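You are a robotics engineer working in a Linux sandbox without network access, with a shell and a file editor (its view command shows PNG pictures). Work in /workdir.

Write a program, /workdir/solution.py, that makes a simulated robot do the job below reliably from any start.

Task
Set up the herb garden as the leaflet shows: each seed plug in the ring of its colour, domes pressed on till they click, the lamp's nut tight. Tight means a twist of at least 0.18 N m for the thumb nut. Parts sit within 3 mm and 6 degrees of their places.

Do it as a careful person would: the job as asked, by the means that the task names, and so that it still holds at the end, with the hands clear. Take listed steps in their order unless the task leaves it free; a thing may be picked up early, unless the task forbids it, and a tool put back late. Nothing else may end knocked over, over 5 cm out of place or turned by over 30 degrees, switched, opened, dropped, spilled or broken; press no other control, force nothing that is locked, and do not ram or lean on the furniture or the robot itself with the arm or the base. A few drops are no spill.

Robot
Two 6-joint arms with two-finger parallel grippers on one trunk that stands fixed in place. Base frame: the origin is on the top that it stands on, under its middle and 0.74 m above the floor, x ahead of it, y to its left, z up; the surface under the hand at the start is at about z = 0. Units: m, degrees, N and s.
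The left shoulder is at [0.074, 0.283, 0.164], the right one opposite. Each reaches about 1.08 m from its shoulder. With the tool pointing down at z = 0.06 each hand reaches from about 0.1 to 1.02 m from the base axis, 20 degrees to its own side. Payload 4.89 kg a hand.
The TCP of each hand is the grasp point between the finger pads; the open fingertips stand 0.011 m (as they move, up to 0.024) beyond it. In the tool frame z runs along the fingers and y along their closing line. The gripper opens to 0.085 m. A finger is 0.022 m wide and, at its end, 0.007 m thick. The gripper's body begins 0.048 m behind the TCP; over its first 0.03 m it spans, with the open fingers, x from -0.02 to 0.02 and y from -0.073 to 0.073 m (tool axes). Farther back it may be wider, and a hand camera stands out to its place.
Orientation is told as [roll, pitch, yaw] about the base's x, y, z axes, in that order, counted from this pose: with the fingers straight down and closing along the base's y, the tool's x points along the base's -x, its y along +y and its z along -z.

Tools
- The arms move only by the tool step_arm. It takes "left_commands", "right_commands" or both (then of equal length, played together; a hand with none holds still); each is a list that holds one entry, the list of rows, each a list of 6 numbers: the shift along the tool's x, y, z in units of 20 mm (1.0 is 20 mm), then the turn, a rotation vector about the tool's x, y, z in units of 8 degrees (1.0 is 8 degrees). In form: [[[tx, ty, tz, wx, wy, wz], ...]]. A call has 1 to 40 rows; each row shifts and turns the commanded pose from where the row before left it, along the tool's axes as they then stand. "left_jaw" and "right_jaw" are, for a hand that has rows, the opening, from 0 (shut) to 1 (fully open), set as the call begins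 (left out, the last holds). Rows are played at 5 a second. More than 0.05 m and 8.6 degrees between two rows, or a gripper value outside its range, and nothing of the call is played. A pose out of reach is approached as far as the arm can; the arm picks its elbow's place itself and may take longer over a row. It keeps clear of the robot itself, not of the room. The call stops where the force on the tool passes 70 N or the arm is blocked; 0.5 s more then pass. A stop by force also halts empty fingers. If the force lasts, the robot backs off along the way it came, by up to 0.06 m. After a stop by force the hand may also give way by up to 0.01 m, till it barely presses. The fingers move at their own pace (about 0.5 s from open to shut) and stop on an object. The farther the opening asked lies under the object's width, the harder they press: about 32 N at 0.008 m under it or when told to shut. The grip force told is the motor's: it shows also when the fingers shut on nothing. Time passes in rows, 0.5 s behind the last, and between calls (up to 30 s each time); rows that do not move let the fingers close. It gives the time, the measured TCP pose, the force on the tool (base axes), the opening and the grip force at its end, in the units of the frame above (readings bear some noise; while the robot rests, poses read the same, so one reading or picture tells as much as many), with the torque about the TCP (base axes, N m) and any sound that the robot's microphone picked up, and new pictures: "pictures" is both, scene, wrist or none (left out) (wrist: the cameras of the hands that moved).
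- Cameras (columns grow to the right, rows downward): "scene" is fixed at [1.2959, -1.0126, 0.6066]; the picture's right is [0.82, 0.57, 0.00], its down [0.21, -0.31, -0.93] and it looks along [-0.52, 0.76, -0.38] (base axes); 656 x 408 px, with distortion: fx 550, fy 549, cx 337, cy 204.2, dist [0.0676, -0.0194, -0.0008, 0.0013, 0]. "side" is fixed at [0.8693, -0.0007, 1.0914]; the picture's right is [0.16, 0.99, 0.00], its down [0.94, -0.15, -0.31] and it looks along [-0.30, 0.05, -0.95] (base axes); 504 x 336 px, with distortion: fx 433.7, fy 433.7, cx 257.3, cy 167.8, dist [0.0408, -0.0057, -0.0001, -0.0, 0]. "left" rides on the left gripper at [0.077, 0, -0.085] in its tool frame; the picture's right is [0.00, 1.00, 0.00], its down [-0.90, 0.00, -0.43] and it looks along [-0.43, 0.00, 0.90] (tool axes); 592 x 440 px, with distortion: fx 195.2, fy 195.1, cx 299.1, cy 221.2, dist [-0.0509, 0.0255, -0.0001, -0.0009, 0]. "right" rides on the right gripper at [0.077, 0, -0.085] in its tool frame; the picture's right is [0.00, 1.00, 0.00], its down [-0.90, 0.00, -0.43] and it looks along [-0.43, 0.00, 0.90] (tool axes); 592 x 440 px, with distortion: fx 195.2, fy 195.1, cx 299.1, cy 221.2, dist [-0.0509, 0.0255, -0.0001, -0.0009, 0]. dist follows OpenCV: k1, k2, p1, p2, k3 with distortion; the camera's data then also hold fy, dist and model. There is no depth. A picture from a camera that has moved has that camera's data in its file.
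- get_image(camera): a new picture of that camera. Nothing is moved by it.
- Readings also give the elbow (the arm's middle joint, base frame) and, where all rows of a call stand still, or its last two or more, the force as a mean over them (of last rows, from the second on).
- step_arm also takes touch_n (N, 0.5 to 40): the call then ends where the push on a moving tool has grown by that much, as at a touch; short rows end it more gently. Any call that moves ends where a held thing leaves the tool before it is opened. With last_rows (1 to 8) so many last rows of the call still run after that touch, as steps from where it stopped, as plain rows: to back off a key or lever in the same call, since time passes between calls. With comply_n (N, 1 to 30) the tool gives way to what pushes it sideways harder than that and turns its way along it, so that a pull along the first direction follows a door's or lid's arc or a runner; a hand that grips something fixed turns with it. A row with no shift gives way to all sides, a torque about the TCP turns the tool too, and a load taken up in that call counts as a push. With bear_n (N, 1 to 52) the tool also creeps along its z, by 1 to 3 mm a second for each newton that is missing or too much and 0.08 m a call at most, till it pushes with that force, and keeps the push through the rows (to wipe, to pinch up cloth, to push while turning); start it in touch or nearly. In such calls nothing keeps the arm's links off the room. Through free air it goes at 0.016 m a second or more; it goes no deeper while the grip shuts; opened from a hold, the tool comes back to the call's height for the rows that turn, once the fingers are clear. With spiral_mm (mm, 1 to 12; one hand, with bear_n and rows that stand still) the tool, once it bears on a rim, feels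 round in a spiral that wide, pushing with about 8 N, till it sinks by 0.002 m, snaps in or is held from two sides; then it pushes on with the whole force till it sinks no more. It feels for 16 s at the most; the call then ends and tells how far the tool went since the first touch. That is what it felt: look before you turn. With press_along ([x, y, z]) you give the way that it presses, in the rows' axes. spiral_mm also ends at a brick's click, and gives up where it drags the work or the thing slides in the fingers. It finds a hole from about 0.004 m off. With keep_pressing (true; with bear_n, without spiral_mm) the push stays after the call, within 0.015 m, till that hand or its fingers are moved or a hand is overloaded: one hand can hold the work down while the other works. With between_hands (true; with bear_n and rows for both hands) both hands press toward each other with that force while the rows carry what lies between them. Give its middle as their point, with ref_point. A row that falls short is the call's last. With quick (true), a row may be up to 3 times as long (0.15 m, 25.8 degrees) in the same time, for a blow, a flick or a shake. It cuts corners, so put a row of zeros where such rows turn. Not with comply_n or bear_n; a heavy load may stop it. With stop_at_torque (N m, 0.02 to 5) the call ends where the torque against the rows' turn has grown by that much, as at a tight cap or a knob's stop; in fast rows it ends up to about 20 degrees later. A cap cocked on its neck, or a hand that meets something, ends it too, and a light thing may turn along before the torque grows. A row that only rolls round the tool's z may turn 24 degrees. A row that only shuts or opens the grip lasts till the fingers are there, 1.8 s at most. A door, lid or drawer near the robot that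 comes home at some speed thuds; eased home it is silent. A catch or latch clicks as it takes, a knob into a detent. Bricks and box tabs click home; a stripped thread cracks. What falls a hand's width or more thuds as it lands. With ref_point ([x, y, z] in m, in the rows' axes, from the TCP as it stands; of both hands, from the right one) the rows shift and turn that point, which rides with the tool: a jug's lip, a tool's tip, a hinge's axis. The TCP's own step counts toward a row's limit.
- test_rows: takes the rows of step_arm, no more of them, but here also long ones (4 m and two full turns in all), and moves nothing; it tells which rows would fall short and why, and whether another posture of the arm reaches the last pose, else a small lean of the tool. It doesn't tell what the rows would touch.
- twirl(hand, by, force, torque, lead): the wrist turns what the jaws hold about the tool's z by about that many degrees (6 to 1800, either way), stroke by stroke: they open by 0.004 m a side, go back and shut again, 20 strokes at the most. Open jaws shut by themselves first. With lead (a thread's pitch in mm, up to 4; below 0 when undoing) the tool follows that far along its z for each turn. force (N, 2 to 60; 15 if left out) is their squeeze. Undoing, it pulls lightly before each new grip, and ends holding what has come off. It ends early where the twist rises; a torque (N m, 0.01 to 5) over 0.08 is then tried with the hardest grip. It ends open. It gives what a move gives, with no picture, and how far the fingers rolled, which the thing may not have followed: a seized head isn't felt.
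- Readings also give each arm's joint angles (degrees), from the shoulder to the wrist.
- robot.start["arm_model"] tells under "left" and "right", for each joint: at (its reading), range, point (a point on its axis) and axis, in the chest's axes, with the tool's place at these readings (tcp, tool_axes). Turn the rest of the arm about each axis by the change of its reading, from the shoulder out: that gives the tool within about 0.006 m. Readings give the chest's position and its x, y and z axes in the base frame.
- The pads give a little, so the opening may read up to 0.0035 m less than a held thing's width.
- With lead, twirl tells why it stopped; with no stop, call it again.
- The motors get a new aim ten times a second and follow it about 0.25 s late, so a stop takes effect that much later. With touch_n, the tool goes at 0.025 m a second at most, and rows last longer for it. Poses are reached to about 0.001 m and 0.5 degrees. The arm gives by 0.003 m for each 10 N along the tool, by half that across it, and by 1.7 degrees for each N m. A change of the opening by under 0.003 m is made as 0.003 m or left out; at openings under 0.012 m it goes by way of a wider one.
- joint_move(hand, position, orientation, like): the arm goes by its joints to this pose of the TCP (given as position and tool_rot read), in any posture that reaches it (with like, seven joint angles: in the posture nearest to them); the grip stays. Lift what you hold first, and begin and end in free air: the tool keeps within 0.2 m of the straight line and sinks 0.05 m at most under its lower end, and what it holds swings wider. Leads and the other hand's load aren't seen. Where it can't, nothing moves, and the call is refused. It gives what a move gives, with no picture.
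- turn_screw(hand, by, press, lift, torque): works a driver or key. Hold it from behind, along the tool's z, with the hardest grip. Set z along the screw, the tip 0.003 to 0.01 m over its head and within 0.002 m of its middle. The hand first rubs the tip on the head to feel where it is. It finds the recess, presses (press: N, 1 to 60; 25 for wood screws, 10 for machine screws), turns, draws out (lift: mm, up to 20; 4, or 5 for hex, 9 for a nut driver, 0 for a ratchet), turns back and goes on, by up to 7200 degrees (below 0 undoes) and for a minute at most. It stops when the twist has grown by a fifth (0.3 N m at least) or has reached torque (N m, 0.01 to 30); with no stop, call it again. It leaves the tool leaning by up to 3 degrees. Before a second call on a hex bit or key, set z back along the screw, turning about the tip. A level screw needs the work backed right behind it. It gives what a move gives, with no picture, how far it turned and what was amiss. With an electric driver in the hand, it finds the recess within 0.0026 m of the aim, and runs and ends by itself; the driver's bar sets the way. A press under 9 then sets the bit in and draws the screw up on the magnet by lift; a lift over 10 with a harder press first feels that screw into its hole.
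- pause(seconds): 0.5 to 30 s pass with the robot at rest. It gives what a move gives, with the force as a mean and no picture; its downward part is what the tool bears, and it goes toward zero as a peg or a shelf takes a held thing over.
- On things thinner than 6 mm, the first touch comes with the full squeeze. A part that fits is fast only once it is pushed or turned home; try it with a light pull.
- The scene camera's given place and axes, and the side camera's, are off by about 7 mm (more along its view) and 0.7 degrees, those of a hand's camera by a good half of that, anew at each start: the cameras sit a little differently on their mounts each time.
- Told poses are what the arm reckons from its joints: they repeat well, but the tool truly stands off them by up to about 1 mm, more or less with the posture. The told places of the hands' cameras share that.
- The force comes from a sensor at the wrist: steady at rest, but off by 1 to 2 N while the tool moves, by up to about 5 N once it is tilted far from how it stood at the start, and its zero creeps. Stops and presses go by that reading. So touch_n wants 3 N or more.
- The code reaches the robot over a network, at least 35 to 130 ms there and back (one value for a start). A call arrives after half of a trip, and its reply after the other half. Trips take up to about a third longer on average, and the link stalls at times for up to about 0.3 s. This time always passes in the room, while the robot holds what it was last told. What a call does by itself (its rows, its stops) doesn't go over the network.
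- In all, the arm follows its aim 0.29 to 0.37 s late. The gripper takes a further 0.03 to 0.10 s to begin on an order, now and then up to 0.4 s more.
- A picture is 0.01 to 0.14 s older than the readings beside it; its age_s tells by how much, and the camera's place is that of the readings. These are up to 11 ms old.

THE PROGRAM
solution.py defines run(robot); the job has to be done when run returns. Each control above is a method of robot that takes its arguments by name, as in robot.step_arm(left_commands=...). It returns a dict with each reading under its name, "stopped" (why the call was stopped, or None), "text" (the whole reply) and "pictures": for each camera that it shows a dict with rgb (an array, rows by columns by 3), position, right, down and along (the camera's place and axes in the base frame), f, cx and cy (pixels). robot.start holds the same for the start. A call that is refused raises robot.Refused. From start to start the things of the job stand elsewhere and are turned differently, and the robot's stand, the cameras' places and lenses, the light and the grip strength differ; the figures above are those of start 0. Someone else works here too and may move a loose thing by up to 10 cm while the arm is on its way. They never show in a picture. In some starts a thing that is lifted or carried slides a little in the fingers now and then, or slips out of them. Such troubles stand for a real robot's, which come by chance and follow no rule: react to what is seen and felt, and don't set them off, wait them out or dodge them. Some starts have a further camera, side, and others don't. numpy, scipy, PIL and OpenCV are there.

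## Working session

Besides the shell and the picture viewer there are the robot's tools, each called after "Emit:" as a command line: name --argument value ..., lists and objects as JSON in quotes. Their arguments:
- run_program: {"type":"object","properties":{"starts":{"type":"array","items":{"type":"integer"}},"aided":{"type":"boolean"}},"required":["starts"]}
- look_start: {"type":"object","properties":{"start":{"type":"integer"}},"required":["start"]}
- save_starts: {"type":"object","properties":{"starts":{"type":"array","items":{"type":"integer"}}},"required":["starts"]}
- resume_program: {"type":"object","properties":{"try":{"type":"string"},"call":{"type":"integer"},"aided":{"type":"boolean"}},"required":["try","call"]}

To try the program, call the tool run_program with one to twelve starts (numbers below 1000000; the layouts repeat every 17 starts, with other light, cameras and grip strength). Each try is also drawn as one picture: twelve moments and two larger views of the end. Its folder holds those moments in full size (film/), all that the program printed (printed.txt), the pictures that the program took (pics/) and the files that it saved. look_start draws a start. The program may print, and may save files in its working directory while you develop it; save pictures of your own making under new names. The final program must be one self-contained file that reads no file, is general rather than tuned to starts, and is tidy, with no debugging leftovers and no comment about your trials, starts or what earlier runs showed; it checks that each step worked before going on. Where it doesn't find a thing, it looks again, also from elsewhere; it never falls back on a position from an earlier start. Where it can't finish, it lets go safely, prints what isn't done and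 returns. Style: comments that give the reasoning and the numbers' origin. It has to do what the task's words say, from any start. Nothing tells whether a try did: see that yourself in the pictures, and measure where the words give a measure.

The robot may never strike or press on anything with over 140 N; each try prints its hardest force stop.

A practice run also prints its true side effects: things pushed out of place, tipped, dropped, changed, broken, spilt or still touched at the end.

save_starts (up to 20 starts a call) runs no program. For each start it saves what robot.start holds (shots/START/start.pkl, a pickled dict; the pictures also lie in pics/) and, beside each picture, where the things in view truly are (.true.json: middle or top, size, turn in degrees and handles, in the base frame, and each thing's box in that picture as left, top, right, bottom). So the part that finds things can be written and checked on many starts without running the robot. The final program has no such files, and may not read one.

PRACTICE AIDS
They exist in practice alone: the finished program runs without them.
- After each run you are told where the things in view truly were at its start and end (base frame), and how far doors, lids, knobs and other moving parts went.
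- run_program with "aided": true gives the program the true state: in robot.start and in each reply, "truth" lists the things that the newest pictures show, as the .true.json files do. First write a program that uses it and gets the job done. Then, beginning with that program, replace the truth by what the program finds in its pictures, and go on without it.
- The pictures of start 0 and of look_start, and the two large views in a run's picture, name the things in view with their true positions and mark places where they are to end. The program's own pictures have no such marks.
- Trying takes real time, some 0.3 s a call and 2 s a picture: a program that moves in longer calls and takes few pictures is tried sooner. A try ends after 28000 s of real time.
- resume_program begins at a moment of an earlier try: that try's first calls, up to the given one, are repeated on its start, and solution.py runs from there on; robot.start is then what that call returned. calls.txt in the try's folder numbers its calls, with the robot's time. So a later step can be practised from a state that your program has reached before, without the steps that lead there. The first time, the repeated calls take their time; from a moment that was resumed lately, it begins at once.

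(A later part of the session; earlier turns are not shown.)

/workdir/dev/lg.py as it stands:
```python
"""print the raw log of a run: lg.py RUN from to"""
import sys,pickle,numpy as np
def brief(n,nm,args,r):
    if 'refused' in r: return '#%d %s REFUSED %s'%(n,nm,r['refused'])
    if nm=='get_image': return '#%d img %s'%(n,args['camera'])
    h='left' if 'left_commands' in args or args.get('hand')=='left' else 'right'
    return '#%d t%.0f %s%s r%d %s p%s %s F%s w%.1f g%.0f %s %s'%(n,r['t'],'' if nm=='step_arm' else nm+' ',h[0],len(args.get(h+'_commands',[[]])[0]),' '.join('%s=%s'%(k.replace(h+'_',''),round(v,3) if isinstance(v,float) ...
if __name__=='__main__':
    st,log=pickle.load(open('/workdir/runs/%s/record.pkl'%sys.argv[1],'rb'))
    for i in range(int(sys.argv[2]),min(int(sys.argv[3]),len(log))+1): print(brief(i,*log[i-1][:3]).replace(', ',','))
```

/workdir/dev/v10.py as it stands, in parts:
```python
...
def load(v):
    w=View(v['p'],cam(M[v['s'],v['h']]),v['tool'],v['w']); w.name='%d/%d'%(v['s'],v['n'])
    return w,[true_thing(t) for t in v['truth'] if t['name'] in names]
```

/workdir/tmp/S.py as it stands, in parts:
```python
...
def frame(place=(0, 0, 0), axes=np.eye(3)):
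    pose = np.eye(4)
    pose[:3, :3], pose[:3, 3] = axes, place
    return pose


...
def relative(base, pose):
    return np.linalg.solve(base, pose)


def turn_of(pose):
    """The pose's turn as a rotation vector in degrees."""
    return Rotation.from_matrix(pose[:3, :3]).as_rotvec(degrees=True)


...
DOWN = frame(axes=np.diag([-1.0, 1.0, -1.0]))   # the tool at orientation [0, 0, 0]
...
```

```bash
cd /workdir/dev && (timeout 560 python3 rp.py 011_start6 215 > ../tmp/r6.txt 2>&1; grep -n "fit\[" ../tmp/r6.txt | cut -c1-190 | tail -70)
```

```text
187:  fit[136] measure v[99, 101] 1.00 basket (548.4 -465.5 4.9) yaw -1.2 tilt 0.3 moved [0.2, 0.2, 1.4] err [0.4, 0.3, -0.6] true yaw 90 tilt 0
188:  fit[137] measure v[99, 101] 1.00 basket (548.5 -465.8 5.0) yaw -1.4 tilt 0.0 moved [0.1, -0.3, -0.0] err [0.5, 0.2, -0.5] true yaw 90 tilt 0
195:  fit[138] measure_load v[108] 1.00 basket (469.0 -26.4 113.6) yaw 42.4 tilt 0.3 moved [0.0, 0.1, 0.1] err [0.9, 1.5, 0.1] true yaw 134 tilt 0
196:  fit[139] measure_load v[108] 1.00 basket (469.5 -24.9 112.9) yaw 42.4 tilt 1.9 moved [0.2, 0.8, -0.7] err [1.2, 2.2, -0.7] true yaw 134 tilt 0
197:  fit[140] follow_garden v[108] 0.77 tank (513.3 -55.2 0.0) yaw -152.2 tilt 0.0 moved [-0.3, 0.5, 0.0] err [0.6, 0.8, -0.5] true yaw -152 tilt 0
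198:  fit[141] seat v[108] 0.94 deck (513.5 -55.4 67.7) yaw -152.2 tilt 0.2 moved [0.1, 0.0, 0.0] err [0.6, 0.6, -0.8] true yaw -152 tilt 0
200:  fit[142] measure_load v[110] 0.98 basket (445.5 -98.6 94.6) yaw 42.8 tilt 0.3 moved [-0.0, -0.1, -0.2] err [0.7, 0.4, -0.9] true yaw 134 tilt 0
201:  fit[143] measure_load v[110] 0.99 basket (445.8 -97.5 94.0) yaw 42.8 tilt 1.1 moved [0.1, 0.4, -0.8] err [0.8, 0.9, -1.5] true yaw 134 tilt 0
202:  fit[144] follow_garden v[110] 0.80 tank (513.1 -55.5 0.0) yaw -152.3 tilt 0.0 moved [-0.2, -0.3, 0.0] err [0.4, 0.4, -0.5] true yaw -152 tilt 0
203:  fit[145] seat v[108, 110] 0.86 deck (513.4 -55.5 67.7) yaw -152.2 tilt 0.2 moved [0.3, 0.2, 0.0] err [0.5, 0.5, -0.8] true yaw -152 tilt 0
210:  fit[146] sits v[117] 0.77 basket (445.2 -98.4 43.7) yaw 42.8 tilt 0.0 moved [-0.2, -0.4, -0.1] err [1.2, 0.6, -0.8] true yaw 134 tilt 0
214:  fit[152] measure v[120] 1.00 green plug (613.1 290.1 4.1) yaw 1.8 tilt 0.3 moved [-0.1, 0.7, -2.1] err [1.0, 1.0, -0.9] true yaw 90 tilt 0
216:  fit[158] measure v[120, 122] 0.98 green plug (613.5 289.2 5.0) yaw 1.7 tilt 0.6 moved [0.2, -0.6, 0.9] err [1.2, 0.4, -0.0] true yaw 90 tilt 0
217:  fit[159] measure v[120, 122] 0.98 green plug (612.9 289.6 5.0) yaw 1.8 tilt 0.0 moved [-0.5, 0.4, 0.0] err [0.9, 0.6, 0.0] true yaw 90 tilt 0
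224:  fit[160] measure_load v[129] 0.92 green plug (650.3 -63.5 129.4) yaw -32.4 tilt 0.3 moved [-0.2, 0.1, 0.7] err [0.4, 0.4, 0.4] true yaw 56 tilt 0
225:  fit[161] measure_load v[129] 0.91 green plug (649.9 -63.2 129.7) yaw -32.4 tilt 0.6 moved [-0.5, 0.3, 1.0] err [0.1, 0.6, 0.7] true yaw 56 tilt 0
226:  fit[162] follow_garden v[129] 0.79 tank (513.0 -55.3 0.0) yaw -152.8 tilt 0.0 moved [-0.2, 0.1, 0.0] err [0.2, 0.6, -0.5] true yaw -152 tilt 0
227:  fit[163] seat v[129] 1.00 basket (587.6 -23.5 44.0) yaw 42.2 tilt 0.0 moved [-0.3, -0.2, -0.0] err [0.6, 0.5, -0.5] true yaw 132 tilt 0
229:  fit[164] measure_load v[131] 0.92 green plug (587.7 -22.6 109.6) yaw -32.8 tilt 0.1 moved [-0.1, 0.1, 0.2] err [-0.2, 0.4, 0.6] true yaw 55 tilt 0
230:  fit[165] measure_load v[131] 0.93 green plug (588.0 -22.8 109.5) yaw -32.8 tilt 0.1 moved [0.0, 0.0, 0.1] err [-0.1, 0.3, 0.5] true yaw 55 tilt 0
231:  fit[166] follow_garden v[131] 0.77 tank (512.9 -55.6 0.0) yaw -152.7 tilt 0.0 moved [-0.1, -0.2, 0.0] err [0.1, 0.3, -0.5] true yaw -152 tilt 0
232:  fit[167] seat v[129, 131] 0.00 basket (587.1 -23.4 44.0) yaw 42.4 tilt 0.0 moved [-0.5, -0.2, 0.0] err [0.1, 0.6, -0.5] true yaw 132 tilt 0
239:  fit[168] sits v[138] 1.00 green plug (587.5 -23.5 47.9) yaw -32.6 tilt 0.0 moved [0.3, -0.1, -0.1] err [0.5, 0.5, -0.1] true yaw 56 tilt 0
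242:  fit[173] measure v[140] 1.00 purple plug (612.1 155.3 4.0) yaw -0.7 tilt 0.8 moved [0.5, 0.1, -1.8] err [0.5, 1.0, -1.0] true yaw 90 tilt 0
244:  fit[178] measure v[140, 142] 0.95 purple plug (612.2 154.2 5.2) yaw -0.6 tilt 0.6 moved [0.1, -0.6, 1.3] err [0.6, 0.4, 0.2] true yaw 90 tilt 0
245:  fit[179] measure v[140, 142] 0.98 purple plug (612.9 154.5 5.0) yaw -0.4 tilt 0.0 moved [0.7, 0.4, 0.0] err [0.9, 0.5, 0.0] true yaw 90 tilt 0
252:  fit[180] measure_load v[149] 0.92 purple plug (580.6 -103.4 129.0) yaw -32.7 tilt 0.8 moved [-0.3, 0.1, 0.5] err [-0.1, -0.1, 0.0] true yaw 57 tilt 1
253:  fit[181] measure_load v[149] 0.91 purple plug (580.1 -103.3 129.3) yaw -32.7 tilt 0.9 moved [-0.7, 0.2, 0.8] err [-0.4, 0.0, 0.3] true yaw 57 tilt 1
254:  fit[182] follow_garden v[149] 0.78 tank (513.3 -55.6 0.0) yaw -152.7 tilt 0.0 moved [0.5, 0.0, 0.0] err [0.5, 0.3, -0.5] true yaw -152 tilt 0
255:  fit[183] seat v[149] 1.00 basket (517.0 -61.0 43.9) yaw 27.3 tilt 0.0 moved [-0.3, 0.3, 0.0] err [1.0, 1.0, -0.6] true yaw 104 tilt 0
257:  fit[184] measure_load v[151] 0.91 purple plug (516.5 -59.6 109.5) yaw -32.7 tilt 0.5 moved [-0.3, 0.0, 0.1] err [0.7, 0.1, 0.5] true yaw 57 tilt 0
258:  fit[185] measure_load v[151] 0.91 purple plug (516.3 -59.5 109.6) yaw -32.7 tilt 0.6 moved [-0.4, 0.1, 0.2] err [0.6, 0.2, 0.6] true yaw 57 tilt 0
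259:  fit[186] follow_garden v[151] 0.80 tank (513.4 -55.7 0.0) yaw -152.8 tilt 0.0 moved [0.1, -0.1, 0.0] err [0.6, 0.2, -0.5] true yaw -152 tilt 0
260:  fit[187] seat v[149, 151] 0.00 basket (517.1 -61.4 43.9) yaw 27.3 tilt 0.0 moved [-0.3, 0.1, 0.0] err [1.1, 0.6, -0.6] true yaw 104 tilt 0
267:  fit[188] sits v[158] 0.99 purple plug (518.1 -61.7 47.7) yaw -32.7 tilt 0.0 moved [1.0, -0.3, -0.1] err [0.1, 0.3, -0.3] true yaw 57 tilt 0
270:  fit[191] measure v[160] 1.00 orange plug (613.0 221.4 4.1) yaw 0.4 tilt 0.5 moved [0.4, 0.4, -1.9] err [1.0, 0.6, -0.9] true yaw 90 tilt 0
272:  fit[195] measure v[160, 162] 0.98 orange plug (613.5 221.0 5.1) yaw 0.4 tilt 0.7 moved [0.2, -0.3, 1.0] err [1.2, 0.4, 0.1] true yaw 90 tilt 0
273:  fit[196] measure v[160, 162] 0.99 orange plug (613.0 221.6 5.0) yaw 0.3 tilt 0.0 moved [-0.4, 0.6, 0.0] err [1.0, 0.6, 0.0] true yaw 90 tilt 0
280:  fit[197] measure_load v[169] 0.93 orange plug (496.7 -154.2 129.1) yaw -32.7 tilt 0.2 moved [-0.3, 0.3, 0.4] err [0.8, -0.3, 0.1] true yaw 57 tilt 0
281:  fit[198] measure_load v[169] 0.91 orange plug (496.2 -153.6 129.4) yaw -32.7 tilt 0.7 moved [-0.6, 0.6, 0.7] err [0.4, 0.1, 0.4] true yaw 57 tilt 0
282:  fit[199] follow_garden v[169] 0.83 tank (514.5 -56.0 0.0) yaw -152.6 tilt 0.0 moved [1.1, -0.3, 0.0] err [1.7, -0.1, -0.5] true yaw -152 tilt 0
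283:  fit[200] seat v[169] 1.00 basket (445.8 -98.6 43.7) yaw 42.4 tilt 0.0 moved [-0.6, -0.1, 0.0] err [0.8, 0.4, -0.8] true yaw 134 tilt 0
285:  fit[201] measure_load v[171] 0.92 orange plug (445.4 -97.8 109.0) yaw -32.7 tilt 0.4 moved [-0.2, 0.2, 0.2] err [-0.5, -0.0, 1.0] true yaw 57 tilt 0
286:  fit[202] measure_load v[171] 0.92 orange plug (445.4 -97.8 109.0) yaw -32.7 tilt 0.4 moved [-0.2, 0.2, 0.2] err [-0.5, -0.0, 1.0] true yaw 57 tilt 0
287:  fit[203] follow_garden v[171] 0.81 tank (514.3 -56.0 0.0) yaw -152.8 tilt 0.0 moved [-0.2, -0.1, 0.0] err [1.5, -0.1, -0.5] true yaw -152 tilt 0
288:  fit[204] seat v[169, 171] 0.00 basket (444.9 -98.6 43.7) yaw 42.1 tilt 0.0 moved [-1.1, -0.3, 0.0] err [-0.1, 0.4, -0.8] true yaw 134 tilt 0
295:  fit[205] sits v[178] 1.00 orange plug (445.7 -98.4 47.6) yaw -32.8 tilt 0.0 moved [0.8, 0.1, -0.1] err [0.7, -0.4, -0.4] true yaw 56 tilt 0
299:  fit[209] measure v[181] 1.00 dome (624.0 -376.3 5.1) yaw 2.7 tilt 0.1 moved [-0.5, -0.3, 1.0] err [1.0, -0.2, -0.1] true yaw 90 tilt 0
301:  fit[213] measure v[181, 183] 0.76 dome (624.3 -376.1 5.1) yaw 2.7 tilt 0.6 moved [0.1, 0.1, -0.0] err [1.1, -0.1, -0.1] true yaw 90 tilt 0
302:  fit[214] measure v[181, 183] 0.78 dome (624.1 -376.1 5.0) yaw 2.6 tilt 0.0 moved [-0.2, -0.0, 0.0] err [1.1, -0.1, -0.2] true yaw 90 tilt 0
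309:  fit[215] measure_load v[190] 0.75 dome (656.9 11.2 143.2) yaw 42.2 tilt 0.2 moved [-0.3, -0.1, -0.3] err [-0.1, 0.1, -1.0] true yaw 130 tilt 0
310:  fit[216] measure_load v[190] 0.72 dome (656.8 11.0 144.9) yaw 42.2 tilt 4.1 moved [-1.6, -0.8, 1.3] err [-1.3, -0.6, 0.6] true yaw 130 tilt 0
311:  fit[217] follow_garden v[190] 0.77 tank (513.6 -56.4 0.0) yaw -152.2 tilt 0.0 moved [-0.7, -0.3, -0.0] err [0.9, -0.4, -0.5] true yaw -152 tilt 0
312:  fit[218] seat v[190] 1.00 basket (587.7 -23.8 44.0) yaw 42.8 tilt 0.0 moved [-0.4, -0.3, -0.0] err [0.7, 0.2, -0.5] true yaw 132 tilt 0
314:  fit[219] measure_load v[192] 0.69 dome (587.8 -24.4 124.4) yaw 42.7 tilt 0.2 moved [-0.1, -0.1, 0.4] err [0.8, -0.4, 0.2] true yaw 131 tilt 0
315:  fit[220] measure_load v[192] 0.88 dome (587.1 -24.8 126.1) yaw 42.7 tilt 2.5 moved [-1.5, -0.8, 2.1] err [-0.6, -1.2, 1.9] true yaw 131 tilt 0
316:  fit[221] follow_garden v[192] 0.77 tank (514.0 -55.9 0.0) yaw -152.3 tilt 0.0 moved [0.4, 0.5, 0.0] err [1.3, 0.1, -0.5] true yaw -152 tilt 0
317:  fit[222] seat v[190, 192] 0.88 basket (587.7 -23.7 44.0) yaw 42.8 tilt 0.0 moved [-0.8, -0.6, 0.0] err [0.7, 0.3, -0.5] true yaw 132 tilt 0
324:  fit[223] measure_load v[199] 0.93 dome (587.8 -23.6 120.9) yaw 42.7 tilt 0.1 moved [-0.0, -0.1, 0.0] err [-1.2, -0.6, 1.7] true yaw 131 tilt 2
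325:  fit[224] measure_load v[199] 0.95 dome (587.2 -24.0 121.6) yaw 42.7 tilt 2.4 moved [0.0, -0.1, 0.7] err [-1.2, -0.6, 2.4] true yaw 131 tilt 2
326:  fit[225] follow_garden v[199] 0.76 tank (514.0 -55.7 0.0) yaw -152.4 tilt 0.0 moved [0.0, 0.2, 0.0] err [1.3, 0.3, -0.5] true yaw -152 tilt 0
327:  fit[226] seat v[190, 199] 0.56 basket (587.8 -23.7 44.0) yaw 42.6 tilt 0.0 moved [-0.8, -0.7, 0.0] err [-0.2, 0.3, -0.5] true yaw 135 tilt 0
334:  fit[227] measure_load v[206] 0.89 dome (588.5 -24.1 121.3) yaw 42.7 tilt 0.1 moved [-0.0, -0.1, 0.1] err [-0.5, -1.1, 2.1] true yaw 131 tilt 2
335:  fit[228] measure_load v[206] 0.89 dome (588.0 -24.3 121.7) yaw 42.7 tilt 1.2 moved [-0.1, -0.1, 0.5] err [-0.6, -1.1, 2.5] true yaw 131 tilt 2
336:  fit[229] follow_garden v[206] 0.77 tank (514.2 -55.9 0.0) yaw -152.5 tilt 0.0 moved [0.1, -0.3, 0.0] err [1.4, 0.0, -0.5] true yaw -152 tilt 0
337:  fit[230] seat v[190, 206] 0.52 basket (587.8 -23.8 44.0) yaw 42.5 tilt 0.0 moved [-1.0, -0.4, 0.0] err [-0.2, 0.2, -0.5] true yaw 137 tilt 0
344:  fit[231] measure_load v[213] 0.92 dome (587.0 -24.8 120.8) yaw 42.2 tilt 0.2 moved [0.0, -0.1, 0.1] err [-1.0, -0.7, 1.6] true yaw 130 tilt 2
345:  fit[232] measure_load v[213] 0.93 dome (586.4 -25.0 121.3) yaw 42.2 tilt 2.1 moved [-0.0, -0.0, 0.6] err [-1.0, -0.7, 2.1] true yaw 130 tilt 2
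346:  fit[233] follow_garden v[213] 0.77 tank (513.8 -55.8 0.0) yaw -152.5 tilt 0.0 moved [-0.3, 0.1, 0.0] err [1.1, 0.1, -0.5] true yaw -152 tilt 0
347:  fit[234] seat v[190, 213] 0.73 basket (587.8 -23.8 44.0) yaw 42.5 tilt 0.0 moved [-0.7, -0.5, 0.0] err [-0.2, 0.2, -0.5] true yaw 137 tilt 0
```

```bash
cd /workdir/dev && cat > q1.py <<'E'
from t0 import *
st,log=pickle.load(open('/workdir/runs/011_start6/record.pkl','rb'))
def tool(r,h): return frame(r[h+'_position'],Rotation.from_euler('xyz',r[h+'_tool_rot'],degrees=True).as_matrix())@DOWN
last=st; k=0
for i,(nm,a,r,_) in enumerate(log):
    if nm!='step_arm': continue
    h='left' if 'left_commands' in a else 'right'
    T=tool(last,h); G=T.copy()
    for row in a[h+'_commands'][0]:
        row=np.array(row); G=G@frame(row[:3]*.02,Rotation.from_rotvec(row[3:]*8,degrees=True).as_matrix())
    N=tool(r,h)
    if 150<i<215 and not r['stopped'] and 'bear_n' not in a:
        print(i+1,h[0],len(a[h+'_commands'][0]),'ask',np.round(relative(T,G)[:3,3]*1000,2),np.round(turn_of(relative(T,G)),2),'got',np.round(relative(T,N)[:3,3]*1000,2),np.round(turn_of(relative(T,N)),2),'abs',np.round(G[:3,3]*1000,1),np.round(N[:3,3]*1000,1))
    last=r
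print(log[163][1]); print(log[163][2]['text'])
E
python3 q1.py | sed 's/  */ /g'
```

```text
152 l 3 ask [-0.77 -0.95 0.63] [ 0.16 -0.46 0.04] got [-0.3 -1.59 0.89] [ 0.3 -0.5 -0. ] abs [516.8 -61.2 188.1] [516.1 -61.5 187.8]
153 l 3 ask [-0.47 0.64 -0.26] [-0.14 0.04 0.04] got [-1.51 0.61 0.02] [-0.1 -0. 0. ] abs [516.8 -61.2 188.1] [517.7 -61.8 187.8]
154 l 3 ask [ 1.04 0.03 -0.28] [-0.04 0.04 0.04] got [ 1.12 0.47 -0.91] [-0. 0. -0.] abs [516.8 -61.2 188.1] [517. -60.8 188.7]
156 l 3 ask [-0. 0. -0.] [ 0. -0. 0.] got [-0. 0. -0.] [ 0. -0. 0.] abs [517.8 -60.8 128. ] [517.8 -60.8 128. ]
157 l 6 ask [ -0.2 -0.72 -39.86] [0.2 0.7 0. ] got [ -0.19 -0.88 -39.4 ] [-0. 0.9 0. ] abs [517.1 -61.4 167.9] [517. -61.5 167.4]
159 l 16 ask [ -0.75 313.69 10.63] [ 0.57 -0.39 -18.09] got [ -1.2 313.37 9.29] [ 0.38 -0.5 -18. ] abs [687.1 202.1 157.9] [687.3 201.6 159.2]
161 l 8 ask [77.4 1.04 54.81] [ 0.22 0.12 -0.06] got [76.49 1.4 55.2 ] [ 0.4 0.1 -0. ] abs [612.9 222. 104. ] [613.9 222.1 103.6]
163 l 3 ask [ 0.72 -0.69 -0.84] [-0.6 0.2 -0.01] got [ 0.64 -1.1 -0.39] [-0.7 0. 0. ] abs [613. 221.6 104.4] [613. 221.2 104. ]
164 l 3 ask [ 0.08 0.41 -0.44] [ 0.1 0.2 -0.01] got [ 0.81 0.72 -0.6 ] [ 0. 0. -0.] abs [613. 221.6 104.4] [612.4 222.1 104.6]
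165 l 3 ask [-0.72 -0.31 0.16] [ 0.1 0.2 -0.01] got [-0.95 -0.47 0.1 ] [ 0.4 0.4 -0. ] abs [613. 221.6 104.4] [613.2 221.4 104.5]
166 l 9 ask [-0.07 0.11 20.29] [ 0. 0. -0.] got [ 0.02 0.08 20.6 ] [ 0. 0. -0.] abs [613.2 221.4 84.2] [613.1 221.4 83.9]
167 l 4 ask [ 0. -0. -0.] [ 0. 0. -0.] got [-0.12 -0.07 -0.3 ] [-0.4 0.3 -0. ] abs [613.1 221.4 83.9] [613.2 221.3 84.2]
168 l 25 ask [ 17.83 -393.46 -123.27] [-0.19 -0.03 33.05] got [ 17.89 -392.82 -124.23] [-0.04 -0.19 33. ] abs [ 497.1 -155.2 206.9] [ 497.2 -154.6 207.9]
170 l 7 ask [75.59 -0.23 20.72] [-0.03 -0.23 -0.07] got [75.78 -0. 20.7 ] [-0. 0. -0.] abs [446.1 -98.8 187.6] [446.1 -98.5 187.6]
172 l 3 ask [ 0.37 -0.85 0.24] [ 0.02 -0.43 0.14] got [-0.05 -0.99 0.1 ] [ 0.1 -0.5 0. ] abs [445.2 -98.8 187.4] [445.4 -99.2 187.5]
173 l 3 ask [0.42 0.14 0.13] [-0.08 0.07 0.14] got [0. 0. 0.1] [-0. 0. 0.] abs [445.2 -98.8 187.4] [445.4 -99.2 187.4]
174 l 3 ask [0.42 0.14 0.03] [-0.08 0.07 0.14] got [1.14 0.23 0.2 ] [-0.3 0. 0.4] abs [445.2 -98.8 187.4] [444.8 -98.2 187.2]
176 l 3 ask [-0. 0. -0.] [ 0. 0. -0.] got [ 0. -0. 0.1] [ 0. 0. -0.] abs [445.2 -98. 127.1] [445.2 -98. 127. ]
177 l 6 ask [ -0.43 -0.56 -40.74] [0.1 0.3 0. ] got [ -0.28 -1.06 -41. ] [-0.1 0.4 0. ] abs [444.9 -98.6 167.7] [444.4 -98.8 168. ]
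179 l 31 ask [ 471.89 296.98 -210.14] [ 0.23 -0.01 -48.1 ] got [ 471.37 297.85 -209.24] [ 0.37 0.04 -47.9 ] abs [350. 450. 380.] [351. 450.2 379.1]
180 r 26 ask [-349.57 6.44 260.11] [ 0.18 -0.1 12.5 ] got [-349.78 6.93 260.6 ] [ 0.3 -0.19 12.7 ] abs [ 699.8 -392.3 118.6] [ 700. -391.8 118.1]
182 r 8 ask [77.64 -1.04 50.39] [-0.12 0.08 -0.18] got [77.95 -1.62 50.27] [-0.4 0.3 -0.5] abs [ 624. -376.2 67.6] [ 623.6 -376.7 67.7]
184 r 3 ask [-0.36 0.64 0.32] [ 0.2 -0.2 0.42] got [-0. -0. 1.] [ 0.4 -0.4 0.5] abs [ 624.1 -376.1 67.4] [ 623.6 -376.7 66.7]
185 r 3 ask [-0.36 0.64 -0.68] [-0.2 0.2 -0.08] got [-0.61 0.95 -1.1 ] [ 0. 0. -0.] abs [ 624.1 -376.1 67.4] [ 624.4 -375.9 67.8]
186 r 3 ask [ 0.25 -0.31 0.42] [-0.2 0.2 -0.08] got [-0.12 -0.08 0.1 ] [-0.4 0.4 -0. ] abs [ 624.1 -376.1 67.4] [ 624.5 -376. 67.7]
187 r 12 ask [-0.1 -0.1 29.76] [-0. -0. -0.] got [ 0.9 0.28 30.9 ] [-0. -0. -0.] abs [ 624.5 -376. 37.9] [ 623.6 -375.4 36.8]
188 r 4 ask [ 0. 0. -0.] [-0. -0. -0.] got [-0.5 -0.4 -0.1] [-0. -0. -0.] abs [ 623.6 -375.4 36.8] [ 624. -375.9 36.9]
189 r 22 ask [ 51.41 385.57 -136.46] [ 0.33 0.07 -39.65] got [ 51.93 385.47 -136.97] [ 0.2 0.01 -39.7 ] abs [657.6 11.1 174.9] [657.1 11.1 175.4]
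191 r 7 ask [77.47 0.59 19.36] [ 0.17 0.03 -0.56] got [77.56 -0.07 19.34] [ 0. 0. -0.5] abs [587.9 -23.8 156.2] [588.1 -24.4 156.2]
193 r 3 ask [-2.4 0.73 2.17] [ 0.18 2.47 -0.05] got [-2.08 1.16 2.2 ] [ 0.2 2.8 -0. ] abs [589.9 -22.6 154. ] [589.4 -22.4 154. ]
194 r 3 ask [-0.31 -0.44 -0.04] [-0.02 -0.33 -0.05] got [-0.98 -0.51 0.15] [-0. -0.5 0. ] abs [589.9 -22.6 154. ] [590.5 -22.4 153.8]
195 r 3 ask [ 0.67 0.07 -0.2 ] [-0.02 0.17 -0.05] got [0.09 0.05 0. ] [ 0. 0. -0.] abs [589.9 -22.6 154. ] [590.4 -22.4 153.8]
198 r 3 ask [ 0.83 -0.04 -22.63] [ 0. -0. -0.] got [ 0.58 0.01 -19.49] [ 0. 0.3 -0. ] abs [589.8 -22.6 154. ] [589.9 -22.5 150.9]
200 r 3 ask [ 0.15 -0.12 -3.08] [-0.02 0.11 0.07] got [ 0.3 0.09 -2.99] [ 0. 0. -0.] abs [589.9 -22.6 154. ] [589.7 -22.5 153.9]
201 r 3 ask [-0.15 -0.2 -0.09] [-0.02 0.11 0.07] got [-0. 0. 0.1] [ 0. 0.5 -0. ] abs [589.9 -22.6 154. ] [589.7 -22.5 153.8]
202 r 3 ask [-0.14 -0.2 -0.19] [-0.02 -0.39 0.07] got [-0.03 -0.94 -0.8 ] [-0. -0.5 0. ] abs [589.9 -22.6 154. ] [590.2 -23.3 154.6]
205 r 3 ask [ 0.9 -0.04 -22.37] [-0. -0. 0.] got [ 0.66 -0.22 -19.59] [-0. 0.1 -0. ] abs [590.4 -22.8 154. ] [590.6 -22.9 151.2]
207 r 3 ask [ 1.44 0.53 -2.66] [-0.01 0.06 0.16] got [ 1.23 0.02 -2.55] [ 0. 0. -0.] abs [589.2 -23. 153.9] [589.6 -23.4 153.8]
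208 r 3 ask [ 0.22 0.51 -0.11] [-0.01 0.06 0.16] got [0.02 1.03 0.1 ] [ 0. 0. -0.] abs [589.2 -23. 153.9] [589.1 -22.5 153.7]
209 r 3 ask [ 0.2 -0.51 -0.21] [-0.01 0.06 0.16] got [ 0.27 0. -0.99] [-0.02 0. 0.5 ] abs [589.2 -23. 153.9] [588.9 -22.6 154.7]
212 r 3 ask [ 0.83 -0.04 -22.51] [ 0. -0. -0.] got [ 1.1 0.06 -19.17] [ 0. 0.5 -0. ] abs [589.6 -23.4 153.9] [589.2 -23.5 150.6]
214 r 3 ask [-1.84 0.48 -3.31] [ 0.02 -0.17 -0.3 ] got [-1.98 1.13 -3.9 ] [ 0.02 -0. -0.5 ] abs [590.7 -22.2 153.8] [590.6 -21.5 154.4]
215 r 3 ask [ 0.15 -0.65 0.59] [-0. -0.17 0.2 ] got [-0.03 -0.89 1.1 ] [-0.02 -0.5 0.5 ] abs [590.7 -22.2 153.8] [591. -22.3 153.3]
{'left_commands': [[[0.0020781133390232907, 0.01035519018069001, -0.011055024500894241, 0.006248650464170549, 0.012500668359435802, -0.0007586687661952368], [0.002096317308330985, 0.010345763680767938, -0.011060411974600027, 0.006248650464170545, 0.012500668359435798, -0.0007586687661948727], [-0.0, 0.0, -0.0, -1.894449067790218e-18, -3.6424963365562594e-18, 2.4792525665008963e-16]]]}
t: 382.7
left_position: [0.6124, 0.2221, 0.1046]
left_tool_rot: [0.1, -0.2, -14.7]
left_ft_force: [0.4, -0.9, -0.1]
left_moment: [0.14, 0.07, 0.0]
left_width: 0.048
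left_finger_force: 0.0
left_joint angles: [6.5, 19.9, 0.0, 103.8, 123.9, 90.1, -8.2]
left_elbow: [0.203, 0.3968, 0.5641]
right_position: [0.3507, -0.4004, 0.3794]
right_tool_rot: [0.1, 0.1, 0.2]
right_ft_force: [-0.1, 1.1, -0.9]
right_moment: [-0.15, -0.02, 0.03]
right_width: 0.0655
right_finger_force: 0.0
right_joint angles: [-23.5, -31.3, 0.0, 107.4, 75.9, 90.0, -23.7]
right_elbow: [-0.14, -0.3251, 0.5272]
left joints allow a turn about the tool's z of: [160.0, -180.0]
chest position: [0.0001, 0.0001, 0.164]
chest axes: [[1.0, 0.0, 0.0], [0.0, 1.0, 0.0], [0.0, 0.0, 1.0]]
```

```bash
cd /workdir/dev && cat > q2.py <<'E'
from t0 import *
st,log=pickle.load(open('/workdir/runs/011_start6/record.pkl','rb'))
def tool(r,h): return frame(r[h+'_position'],Rotation.from_euler('xyz',r[h+'_tool_rot'],degrees=True).as_matrix())@DOWN
C={h:tool(st,h) for h in('left','right')}; out=[]
for i,(nm,a,r,_) in enumerate(log[:75]):
    if nm!='step_arm': continue
    h='left' if 'left_commands' in a else 'right'
    G=C[h]
    for row in a[h+'_commands'][0]:
        row=np.array(row); G=G@frame(row[:3]*.02,Rotation.from_rotvec(row[3:]*8,degrees=True).as_matrix())
    N=tool(r,h); C[h]=G
    print(i+1,h[0],len(a[h+'_commands'][0]),'res',np.round((N[:3,3]-G[:3,3])*1000,1),np.round(turn_of(N@np.linalg.inv(G)),1),np.round(N[:3,3]*1000,1),r[h+'_tool_rot'],'STOP' if r['stopped'] else '',[k for k in a if 'comm' not in k])
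    if r['stopped']: C[h]=N
R=np.array([r['right_tool_rot'] for nm,a,r,_ in log if nm=='step_arm']); print(np.unique(R[:,0]),np.unique(R[:,1]))
E
python3 q2.py | sed 's/  */ /g'
```

```text
1 r 23 res [-0.2 0. 0.2] [0.2 0.2 0.1] [ 399.8 -180. 420.2] [0.2, -0.2, 90.1] []
3 l 18 res [ 0. -0.1 -0.5] [ 0. -0.1 0.1] [350. 449.9 379.5] [0.0, -0.1, 0.1] []
4 r 17 res [-0.7 0.3 0.2] [-0.2 0.1 0. ] [550.2 -0.4 299.9] [-0.2, 0.4, 79.9] []
6 r 10 res [-0.1 -0.2 -0.1] [-0.1 0.2 -0.2] [471.9 -81.2 269.3] [0.1, -0.1, 79.8] []
8 r 12 res [-0.6 -0.3 0.1] [-0.1 0.2 0. ] [549.8 -38.2 130.5] [0.1, 0.0, 70.2] []
10 r 36 res [-0.5 -0.8 0.3] [0. 0.1 0. ] [478.5 -74.4 129.8] [0.1, 0.1, -100.0] []
12 r 13 res [-0.6 -0.1 -0.3] [0. 0. 0.2] [556.7 -32.3 269.6] [0.1, 0.0, -89.8] []
14 r 24 res [-0.1 -0.1 -0.1] [-0.1 0. 0.1] [ 349.1 -399.2 380.1] [-0.1, 0.0, -0.1] []
15 l 27 res [0.1 0.3 0. ] [ 0. -0. -0.1] [467.6 -79.3 270.3] [0.1, 0.0, 79.8] []
17 l 13 res [-0.1 0.1 -0.4] [-0.1 0.3 0.2] [550.2 -44.2 129.6] [0.2, 0.2, 70.3] []
19 l 36 res [-0.7 -0. -0. ] [-0.2 -0.1 -0. ] [478.3 -78.1 130. ] [0.4, 0.0, -100.2] []
21 l 13 res [ 0.1 0.1 -0.1] [-0.2 0.1 -0. ] [558.7 -33.8 269.8] [-0.2, 0.0, -90.0] []
23 l 26 res [0.1 0.1 0.5] [-0.3 0.1 -0.1] [349.8 449.7 381.9] [-0.1, 0.0, -0.1] []
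24 r 21 res [-0.1 -0.7 -0.7] [-0.2 0. 0. ] [ 600.4 -220.8 219.8] [-0.1, 0.0, -0.1] ['right_jaw']
26 r 9 res [-0.1 -0.4 -0.5] [-0.1 0.1 -0.1] [ 550. -339.7 219.8] [0.1, 0.1, -0.1] ['right_jaw']
28 r 9 res [-0.1 -0.7 -1. ] [ 0. 0.2 -0.2] [ 620.2 -440.2 219.5] [0.1, 0.1, -0.1] ['right_jaw']
30 r 19 res [ 0.5 -0.8 0.3] [0.1 0.1 0.2] [ 349.8 -401. 380.2] [0.1, -0.1, 0.4] []
31 l 23 res [-0.2 0.5 0. ] [-0.1 -0. -0.1] [620.3 201.6 218.6] [0.2, -0.1, 0.0] ['left_jaw']
33 l 8 res [ 0.2 -0.1 -0. ] [ 0.1 -0.1 -0.1] [560.3 279.3 220.1] [0.2, -0.1, 0.0] ['left_jaw']
35 l 9 res [-0.3 0.6 0.6] [ 0.2 -0. -0.2] [639.4 360.8 220.3] [0.1, 0.1, -0.1] ['left_jaw']
37 l 20 res [-0.1 -0.4 0.6] [ 0. -0. 0.1] [350. 448.7 379.8] [-0.2, 0.0, 0.3] []
38 r 20 res [-0.7 -0.9 0.1] [ 0.2 0.1 -0. ] [ 519.6 -397.7 118.8] [-0.2, 0.5, -14.7] ['right_jaw']
40 r 9 res [-0.8 -0.6 0.1] [-0.1 0.2 -0.2] [ 444.9 -377.1 51.4] [-0.2, -0.1, -14.7] []
42 r 3 res [-0.8 -0.6 0.4] [-0.3 0.1 0.1] [ 444.9 -377. 51.5] [-0.2, -0.1, -14.2] []
43 r 3 res [-0.8 -0.7 0.7] [-0. 0.5 -0.2] [ 444.9 -377. 51.5] [0.2, 0.4, -14.7] []
44 r 3 res [-0.9 -0.8 1. ] [0.1 0. 0.1] [ 444.8 -377. 51.5] [0.2, -0.4, -14.2] []
45 r 6 res [-0.7 -0.6 0.7] [0.1 0.1 0.1] [ 445. -376.8 36.9] [0.2, -0.3, -14.2] ['touch_n']
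46 r 4 res [-0.8 -0.5 0.9] [0.2 0.1 0.1] [ 444.9 -376.7 37.1] [0.3, -0.3, -14.2] ['right_jaw']
47 r 29 res [ 0.1 -0.9 0.6] [-0.1 0.2 -0.1] [501.3 13.3 130.5] [0.2, 0.0, 101.9] []
49 r 7 res [ 0.4 -1. 0.9] [ 0.1 0.4 -0.1] [516.6 -60.7 113.4] [0.2, -0.2, 103.1] []
51 r 3 res [ 0.3 -1.1 0.7] [-0.1 0.2 -0.1] [515.6 -60.9 113. ] [0.0, 0.3, 103.1] []
52 r 3 res [-0.3 -0.6 0.7] [ 0. 0.4 -0.1] [515.1 -60.3 113.2] [0.2, -0.1, 103.1] []
53 r 3 res [-0.2 -1.1 0.6] [-0.2 0.2 -0.1] [515.7 -61.3 113.1] [0.0, 0.3, 103.1] []
54 r 7 res [-0.4 -0.6 3.8] [ 0.1 0.5 -0.1] [515.6 -60.8 100.3] [0.2, 0.0, 103.1] STOP ['touch_n']
55 r 3 res [ 0.1 -0.1 0. ] [ 0. 0. -0.] [515.7 -60.9 100.3] [0.2, 0.0, 103.1] ['right_jaw']
56 r 6 res [ 0.8 -0.6 -0.3] [ 0. -0. 0.] [513.7 -56.5 138.7] [0.0, 0.0, 103.1] []
58 r 26 res [ 0.6 -0.1 0.1] [ 0.1 -0.4 0.2] [ 624.1 -392.9 139.1] [0.4, -0.3, -12.1] ['right_jaw']
60 r 8 res [ 1.4 -0.1 0.1] [ 0. -0.4 0.4] [ 548.3 -376.7 88.5] [0.1, 0.0, -12.1] []
62 r 3 res [ 1.5 -0.1 -0.5] [ 0.1 -0.4 0.2] [ 548.1 -376.6 89.2] [0.1, 0.0, -12.6] []
63 r 3 res [ 1.7 -0. 0. ] [ 0.2 -0.4 0.1] [ 548.3 -376.5 90.3] [0.1, 0.0, -12.6] []
64 r 3 res [ 1.4 -0.4 -0.1] [ 0.3 -0.4 -0.1] [ 547.7 -377. 89.6] [0.1, 0.0, -12.6] []
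65 r 10 res [ 1.6 -0.1 -0.3] [0. 0. 0.4] [ 547.7 -376.8 65.6] [-0.3, 0.4, -12.1] ['touch_n']
66 r 4 res [ 1.6 -0.1 0.1] [ 0. -0.1 0.4] [ 547.7 -376.8 66. ] [-0.3, 0.3, -12.1] ['right_jaw']
67 r 22 res [-0.3 -0.2 0.4] [-0.2 -0.3 0. ] [655.2 11. 174.8] [-0.3, 0.2, 27.5] []
69 r 7 res [-0.1 -0.2 -0.5] [ 0. -0.5 0.2] [586.4 -24.5 154.3] [0.1, -0.7, 28.0] []
71 r 3 res [-0.2 -0.1 -0.2] [ 0.2 -0.5 0.5] [586.5 -24.5 155.7] [0.1, -0.7, 28.0] []
72 r 3 res [ 0. -0.5 -0.2] [-0.2 -0.3 0.3] [586.8 -25. 155.4] [-0.3, -0.3, 27.6] []
73 r 3 res [-0.3 -0.3 -0.2] [-0.1 -0.6 0.1] [586.3 -24.3 155.4] [-0.2, -0.9, 27.6] []
74 r 22 res [1.4 0.6 8.5] [-0.1 -0.6 0.1] [587.4 -23.3 110.1] [-0.2, -0.9, 27.6] STOP ['touch_n']
75 r 3 res [0. 0. 0.] [ 0. -0. 0.] [587.4 -23.3 110.1] [-0.2, -0.9, 27.6] ['right_jaw']
[-0.7 -0.6 -0.5 -0.4 -0.3 -0.2 -0.1 0. 0.1 0.2 0.3 0.4 0.5] [-2.4 -2.3 -2.1 -2. -1.9 -1.8 -1.7 -1.6 -1.5 -1.4 -1.2 -0.9 -0.7 -0.6 -0.5 -0.4 -0.3 -0.2 -0.1 0. 0.1 0.2 0.3 0.4 0.5 0.6 0.7 0.8 0.9 1. 1.1 1.2 1.3 1.5 1.7 2. 2.1 2.2 2.3
 2.4 2.5 2.6 2.9 14.7 14.8 15. 15.2 15.3 15.4]
```

```bash
cd /workdir/dev && python3 lg.py 011_start4 303 372 | cut -c1-170
```

```text
#303 t642 r r3 jaw=0.713 p[457.6,-138.4,130.8] [0.0,-3.7,22.8] F[-0.2,0.3,0.5] w60.4 g0  
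#304 t644 r r6  p[456.5,-138.1,175.5] [0.0,0.1,22.8] F[-0.3,0.1,-0.5] w60.4 g0  
#305 img right
#306 t648 r r17 jaw=1.0 p[548.8,-450.7,219.9] [0.1,-0.5,0.0] F[0.5,0.4,0.0] w85.3 g0  
#307 img right
#308 t651 r r9 jaw=1.0 p[680.1,-450.0,219.5] [0.0,0.3,0.0] F[-0.4,0.5,0.0] w85.3 g0  
#309 img right
#310 t655 r r12 jaw=1.0 p[549.2,-599.9,220.2] [0.0,0.2,0.0] F[-0.3,0.1,-0.3] w85.3 g0  
#311 img right
#312 t662 r r26 jaw=0.318 p[433.4,-617.5,125.8] [-0.1,48.2,89.6] F[0.0,0.7,0.7] w27.2 g0  
#313 img right
#314 t668 r r26 jaw=1.0 p[482.8,-750.0,220.0] [-0.1,-0.1,0.2] F[-0.2,0.9,0.4] w85.3 g0  
#315 img right
#316 t670 r r5 jaw=1.0 p[482.8,-669.7,219.8] [0.4,-0.1,-0.4] F[0.4,0.1,0.1] w85.3 g0  
#317 img right
#318 t674 r r8 jaw=1.0 p[403.2,-610.9,220.3] [0.1,0.2,0.1] F[0.3,-0.6,-0.1] w85.3 g0  
#319 img right
#320 t679 r r12 jaw=1.0 p[403.4,-809.7,221.1] [-0.3,-0.1,0.1] F[-0.3,0.2,0.2] w85.3 g0  
#321 img right
#322 t683 r r10 jaw=1.0 p[562.1,-809.7,220.1] [0.1,-0.1,0.1] F[-0.3,0.0,-0.5] w85.3 g0  
#323 img right
#324 t688 r r12 jaw=1.0 p[563.0,-609.6,219.7] [0.1,-0.1,0.1] F[-0.2,0.2,0.1] w85.3 g0  
#325 img right
#326 t692 r r10 jaw=1.0 p[420.8,-599.7,219.8] [-0.2,0.2,-0.4] F[0.5,0.2,0.2] w85.3 g0  
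#327 img right
#328 t695 r r9 jaw=1.0 p[550.1,-599.7,220.5] [0.0,0.0,0.1] F[0.0,0.2,0.1] w85.3 g0  
#329 img right
#330 t699 r r12 jaw=1.0 p[419.6,-450.3,220.0] [0.1,0.0,0.1] F[-0.4,-0.3,0.0] w85.3 g0  
#331 img right
#332 t703 r r13 jaw=1.0 p[679.6,-599.8,220.5] [0.1,0.0,0.1] F[0.1,0.6,0.3] w85.3 g0  
#333 img right
#334 t707 r r12 jaw=1.0 p[550.5,-449.8,219.3] [0.0,0.0,0.1] F[0.4,0.8,-0.4] w85.3 g0  
#335 img right
#336 t710 r r9 jaw=1.0 p[680.1,-450.7,220.0] [-0.4,0.0,-0.4] F[-0.1,0.3,0.0] w85.3 g0  
#337 img right
#338 t714 r r13 jaw=1.0 p[419.2,-300.7,220.5] [0.0,0.2,0.1] F[-0.3,0.2,-0.3] w85.3 g0  
#339 img right
#340 t718 r r9 jaw=1.0 p[550.1,-299.2,220.2] [0.3,-0.2,0.1] F[-0.7,0.3,0.3] w85.3 g0  
#341 img right
#342 t722 r r9 jaw=1.0 p[680.0,-300.8,220.4] [-0.1,0.0,0.1] F[0.1,0.2,0.6] w85.3 g0  
#343 img right
#344 t726 r r15 jaw=1.0 p[420.4,-149.4,220.1] [-0.1,0.0,0.1] F[0.2,0.2,0.1] w85.3 g0  
#345 img right
#346 t730 r r9 jaw=1.0 p[550.0,-150.9,219.6] [0.2,0.0,-0.4] F[-0.4,0.4,-0.1] w85.3 g0  
#347 img right
#348 t734 r r9 jaw=1.0 p[679.9,-149.4,220.1] [0.1,0.1,0.1] F[-0.1,0.3,0.0] w85.3 g0  
#349 img right
#350 t741 r r25  p[350.1,-449.8,379.9] [-0.3,-0.1,0.1] F[0.4,0.3,0.1] w85.3 g0  
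#351 t746 l r24 jaw=1.0 p[420.7,0.0,220.4] [0.0,-0.1,-0.1] F[-0.3,0.8,0.1] w84.8 g0  
#352 img left
#353 t750 l r9 jaw=1.0 p[549.6,-0.3,219.6] [0.0,-0.1,-0.1] F[-0.6,0.3,0.2] w84.8 g0  
#354 img left
#355 t758 l r25 jaw=0.412 p[561.7,333.1,129.8] [-0.2,35.8,88.1] F[0.9,0.1,1.1] w34.8 g0  
#356 img left
#357 t761 l r9  p[564.7,270.5,62.8] [-1.0,36.5,87.6] F[0.3,0.1,1.6] w34.8 g0  
#358 img left
#359 t762 l r3  p[563.1,271.8,62.8] [-1.0,36.4,87.6] F[0.9,-0.2,1.3] w34.8 g0  
#360 t764 l r3  p[563.3,271.7,64.0] [-0.5,36.1,87.9] F[0.8,-0.2,1.1] w34.8 g0  
#361 t765 l r3  p[563.3,270.5,63.3] [-1.0,36.4,88.1] F[1.1,0.2,0.8] w34.8 g0  
#362 t768 l r11 touch_n=4 p[563.2,270.7,36.1] [-1.0,36.5,88.1] F[0.7,-0.1,1.7] w34.8 g0  
#363 t770 l r4 jaw=0.0 p[563.1,270.7,36.2] [-0.9,36.4,88.1] F[0.3,-0.4,2.1] w22.0 g36  
#364 t772 l r40  p[563.6,271.3,152.2] [-1.1,36.3,88.1] F[0.4,0.0,0.5] w0.0 g29 stopped in row 6 (left hand): the held thing left the tool;  
#365 t774 l r3 jaw=1.0 p[563.7,271.3,152.2] [-1.0,36.4,88.1] F[0.9,-0.1,0.6] w85.3 g0  
#366 t780 l r24 jaw=1.0 p[612.5,194.0,219.8] [0.3,0.1,0.2] F[-0.5,0.6,-0.3] w85.3 g0  
#367 img left
#368 t782 l r7 jaw=1.0 p[613.2,274.3,220.3] [-0.1,-0.3,-0.2] F[-0.4,-0.7,0.4] w85.3 g0  
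#369 img left
#370 t789 l r26 jaw=0.412 p[551.2,333.6,127.7] [-0.1,36.6,94.6] F[0.3,0.4,0.7] w35.2 g0  
#371 img left
#372 t792 l r9  p[555.1,274.2,63.0] [0.4,36.8,95.4] F[0.3,0.0,0.8] w35.2 g0  
```

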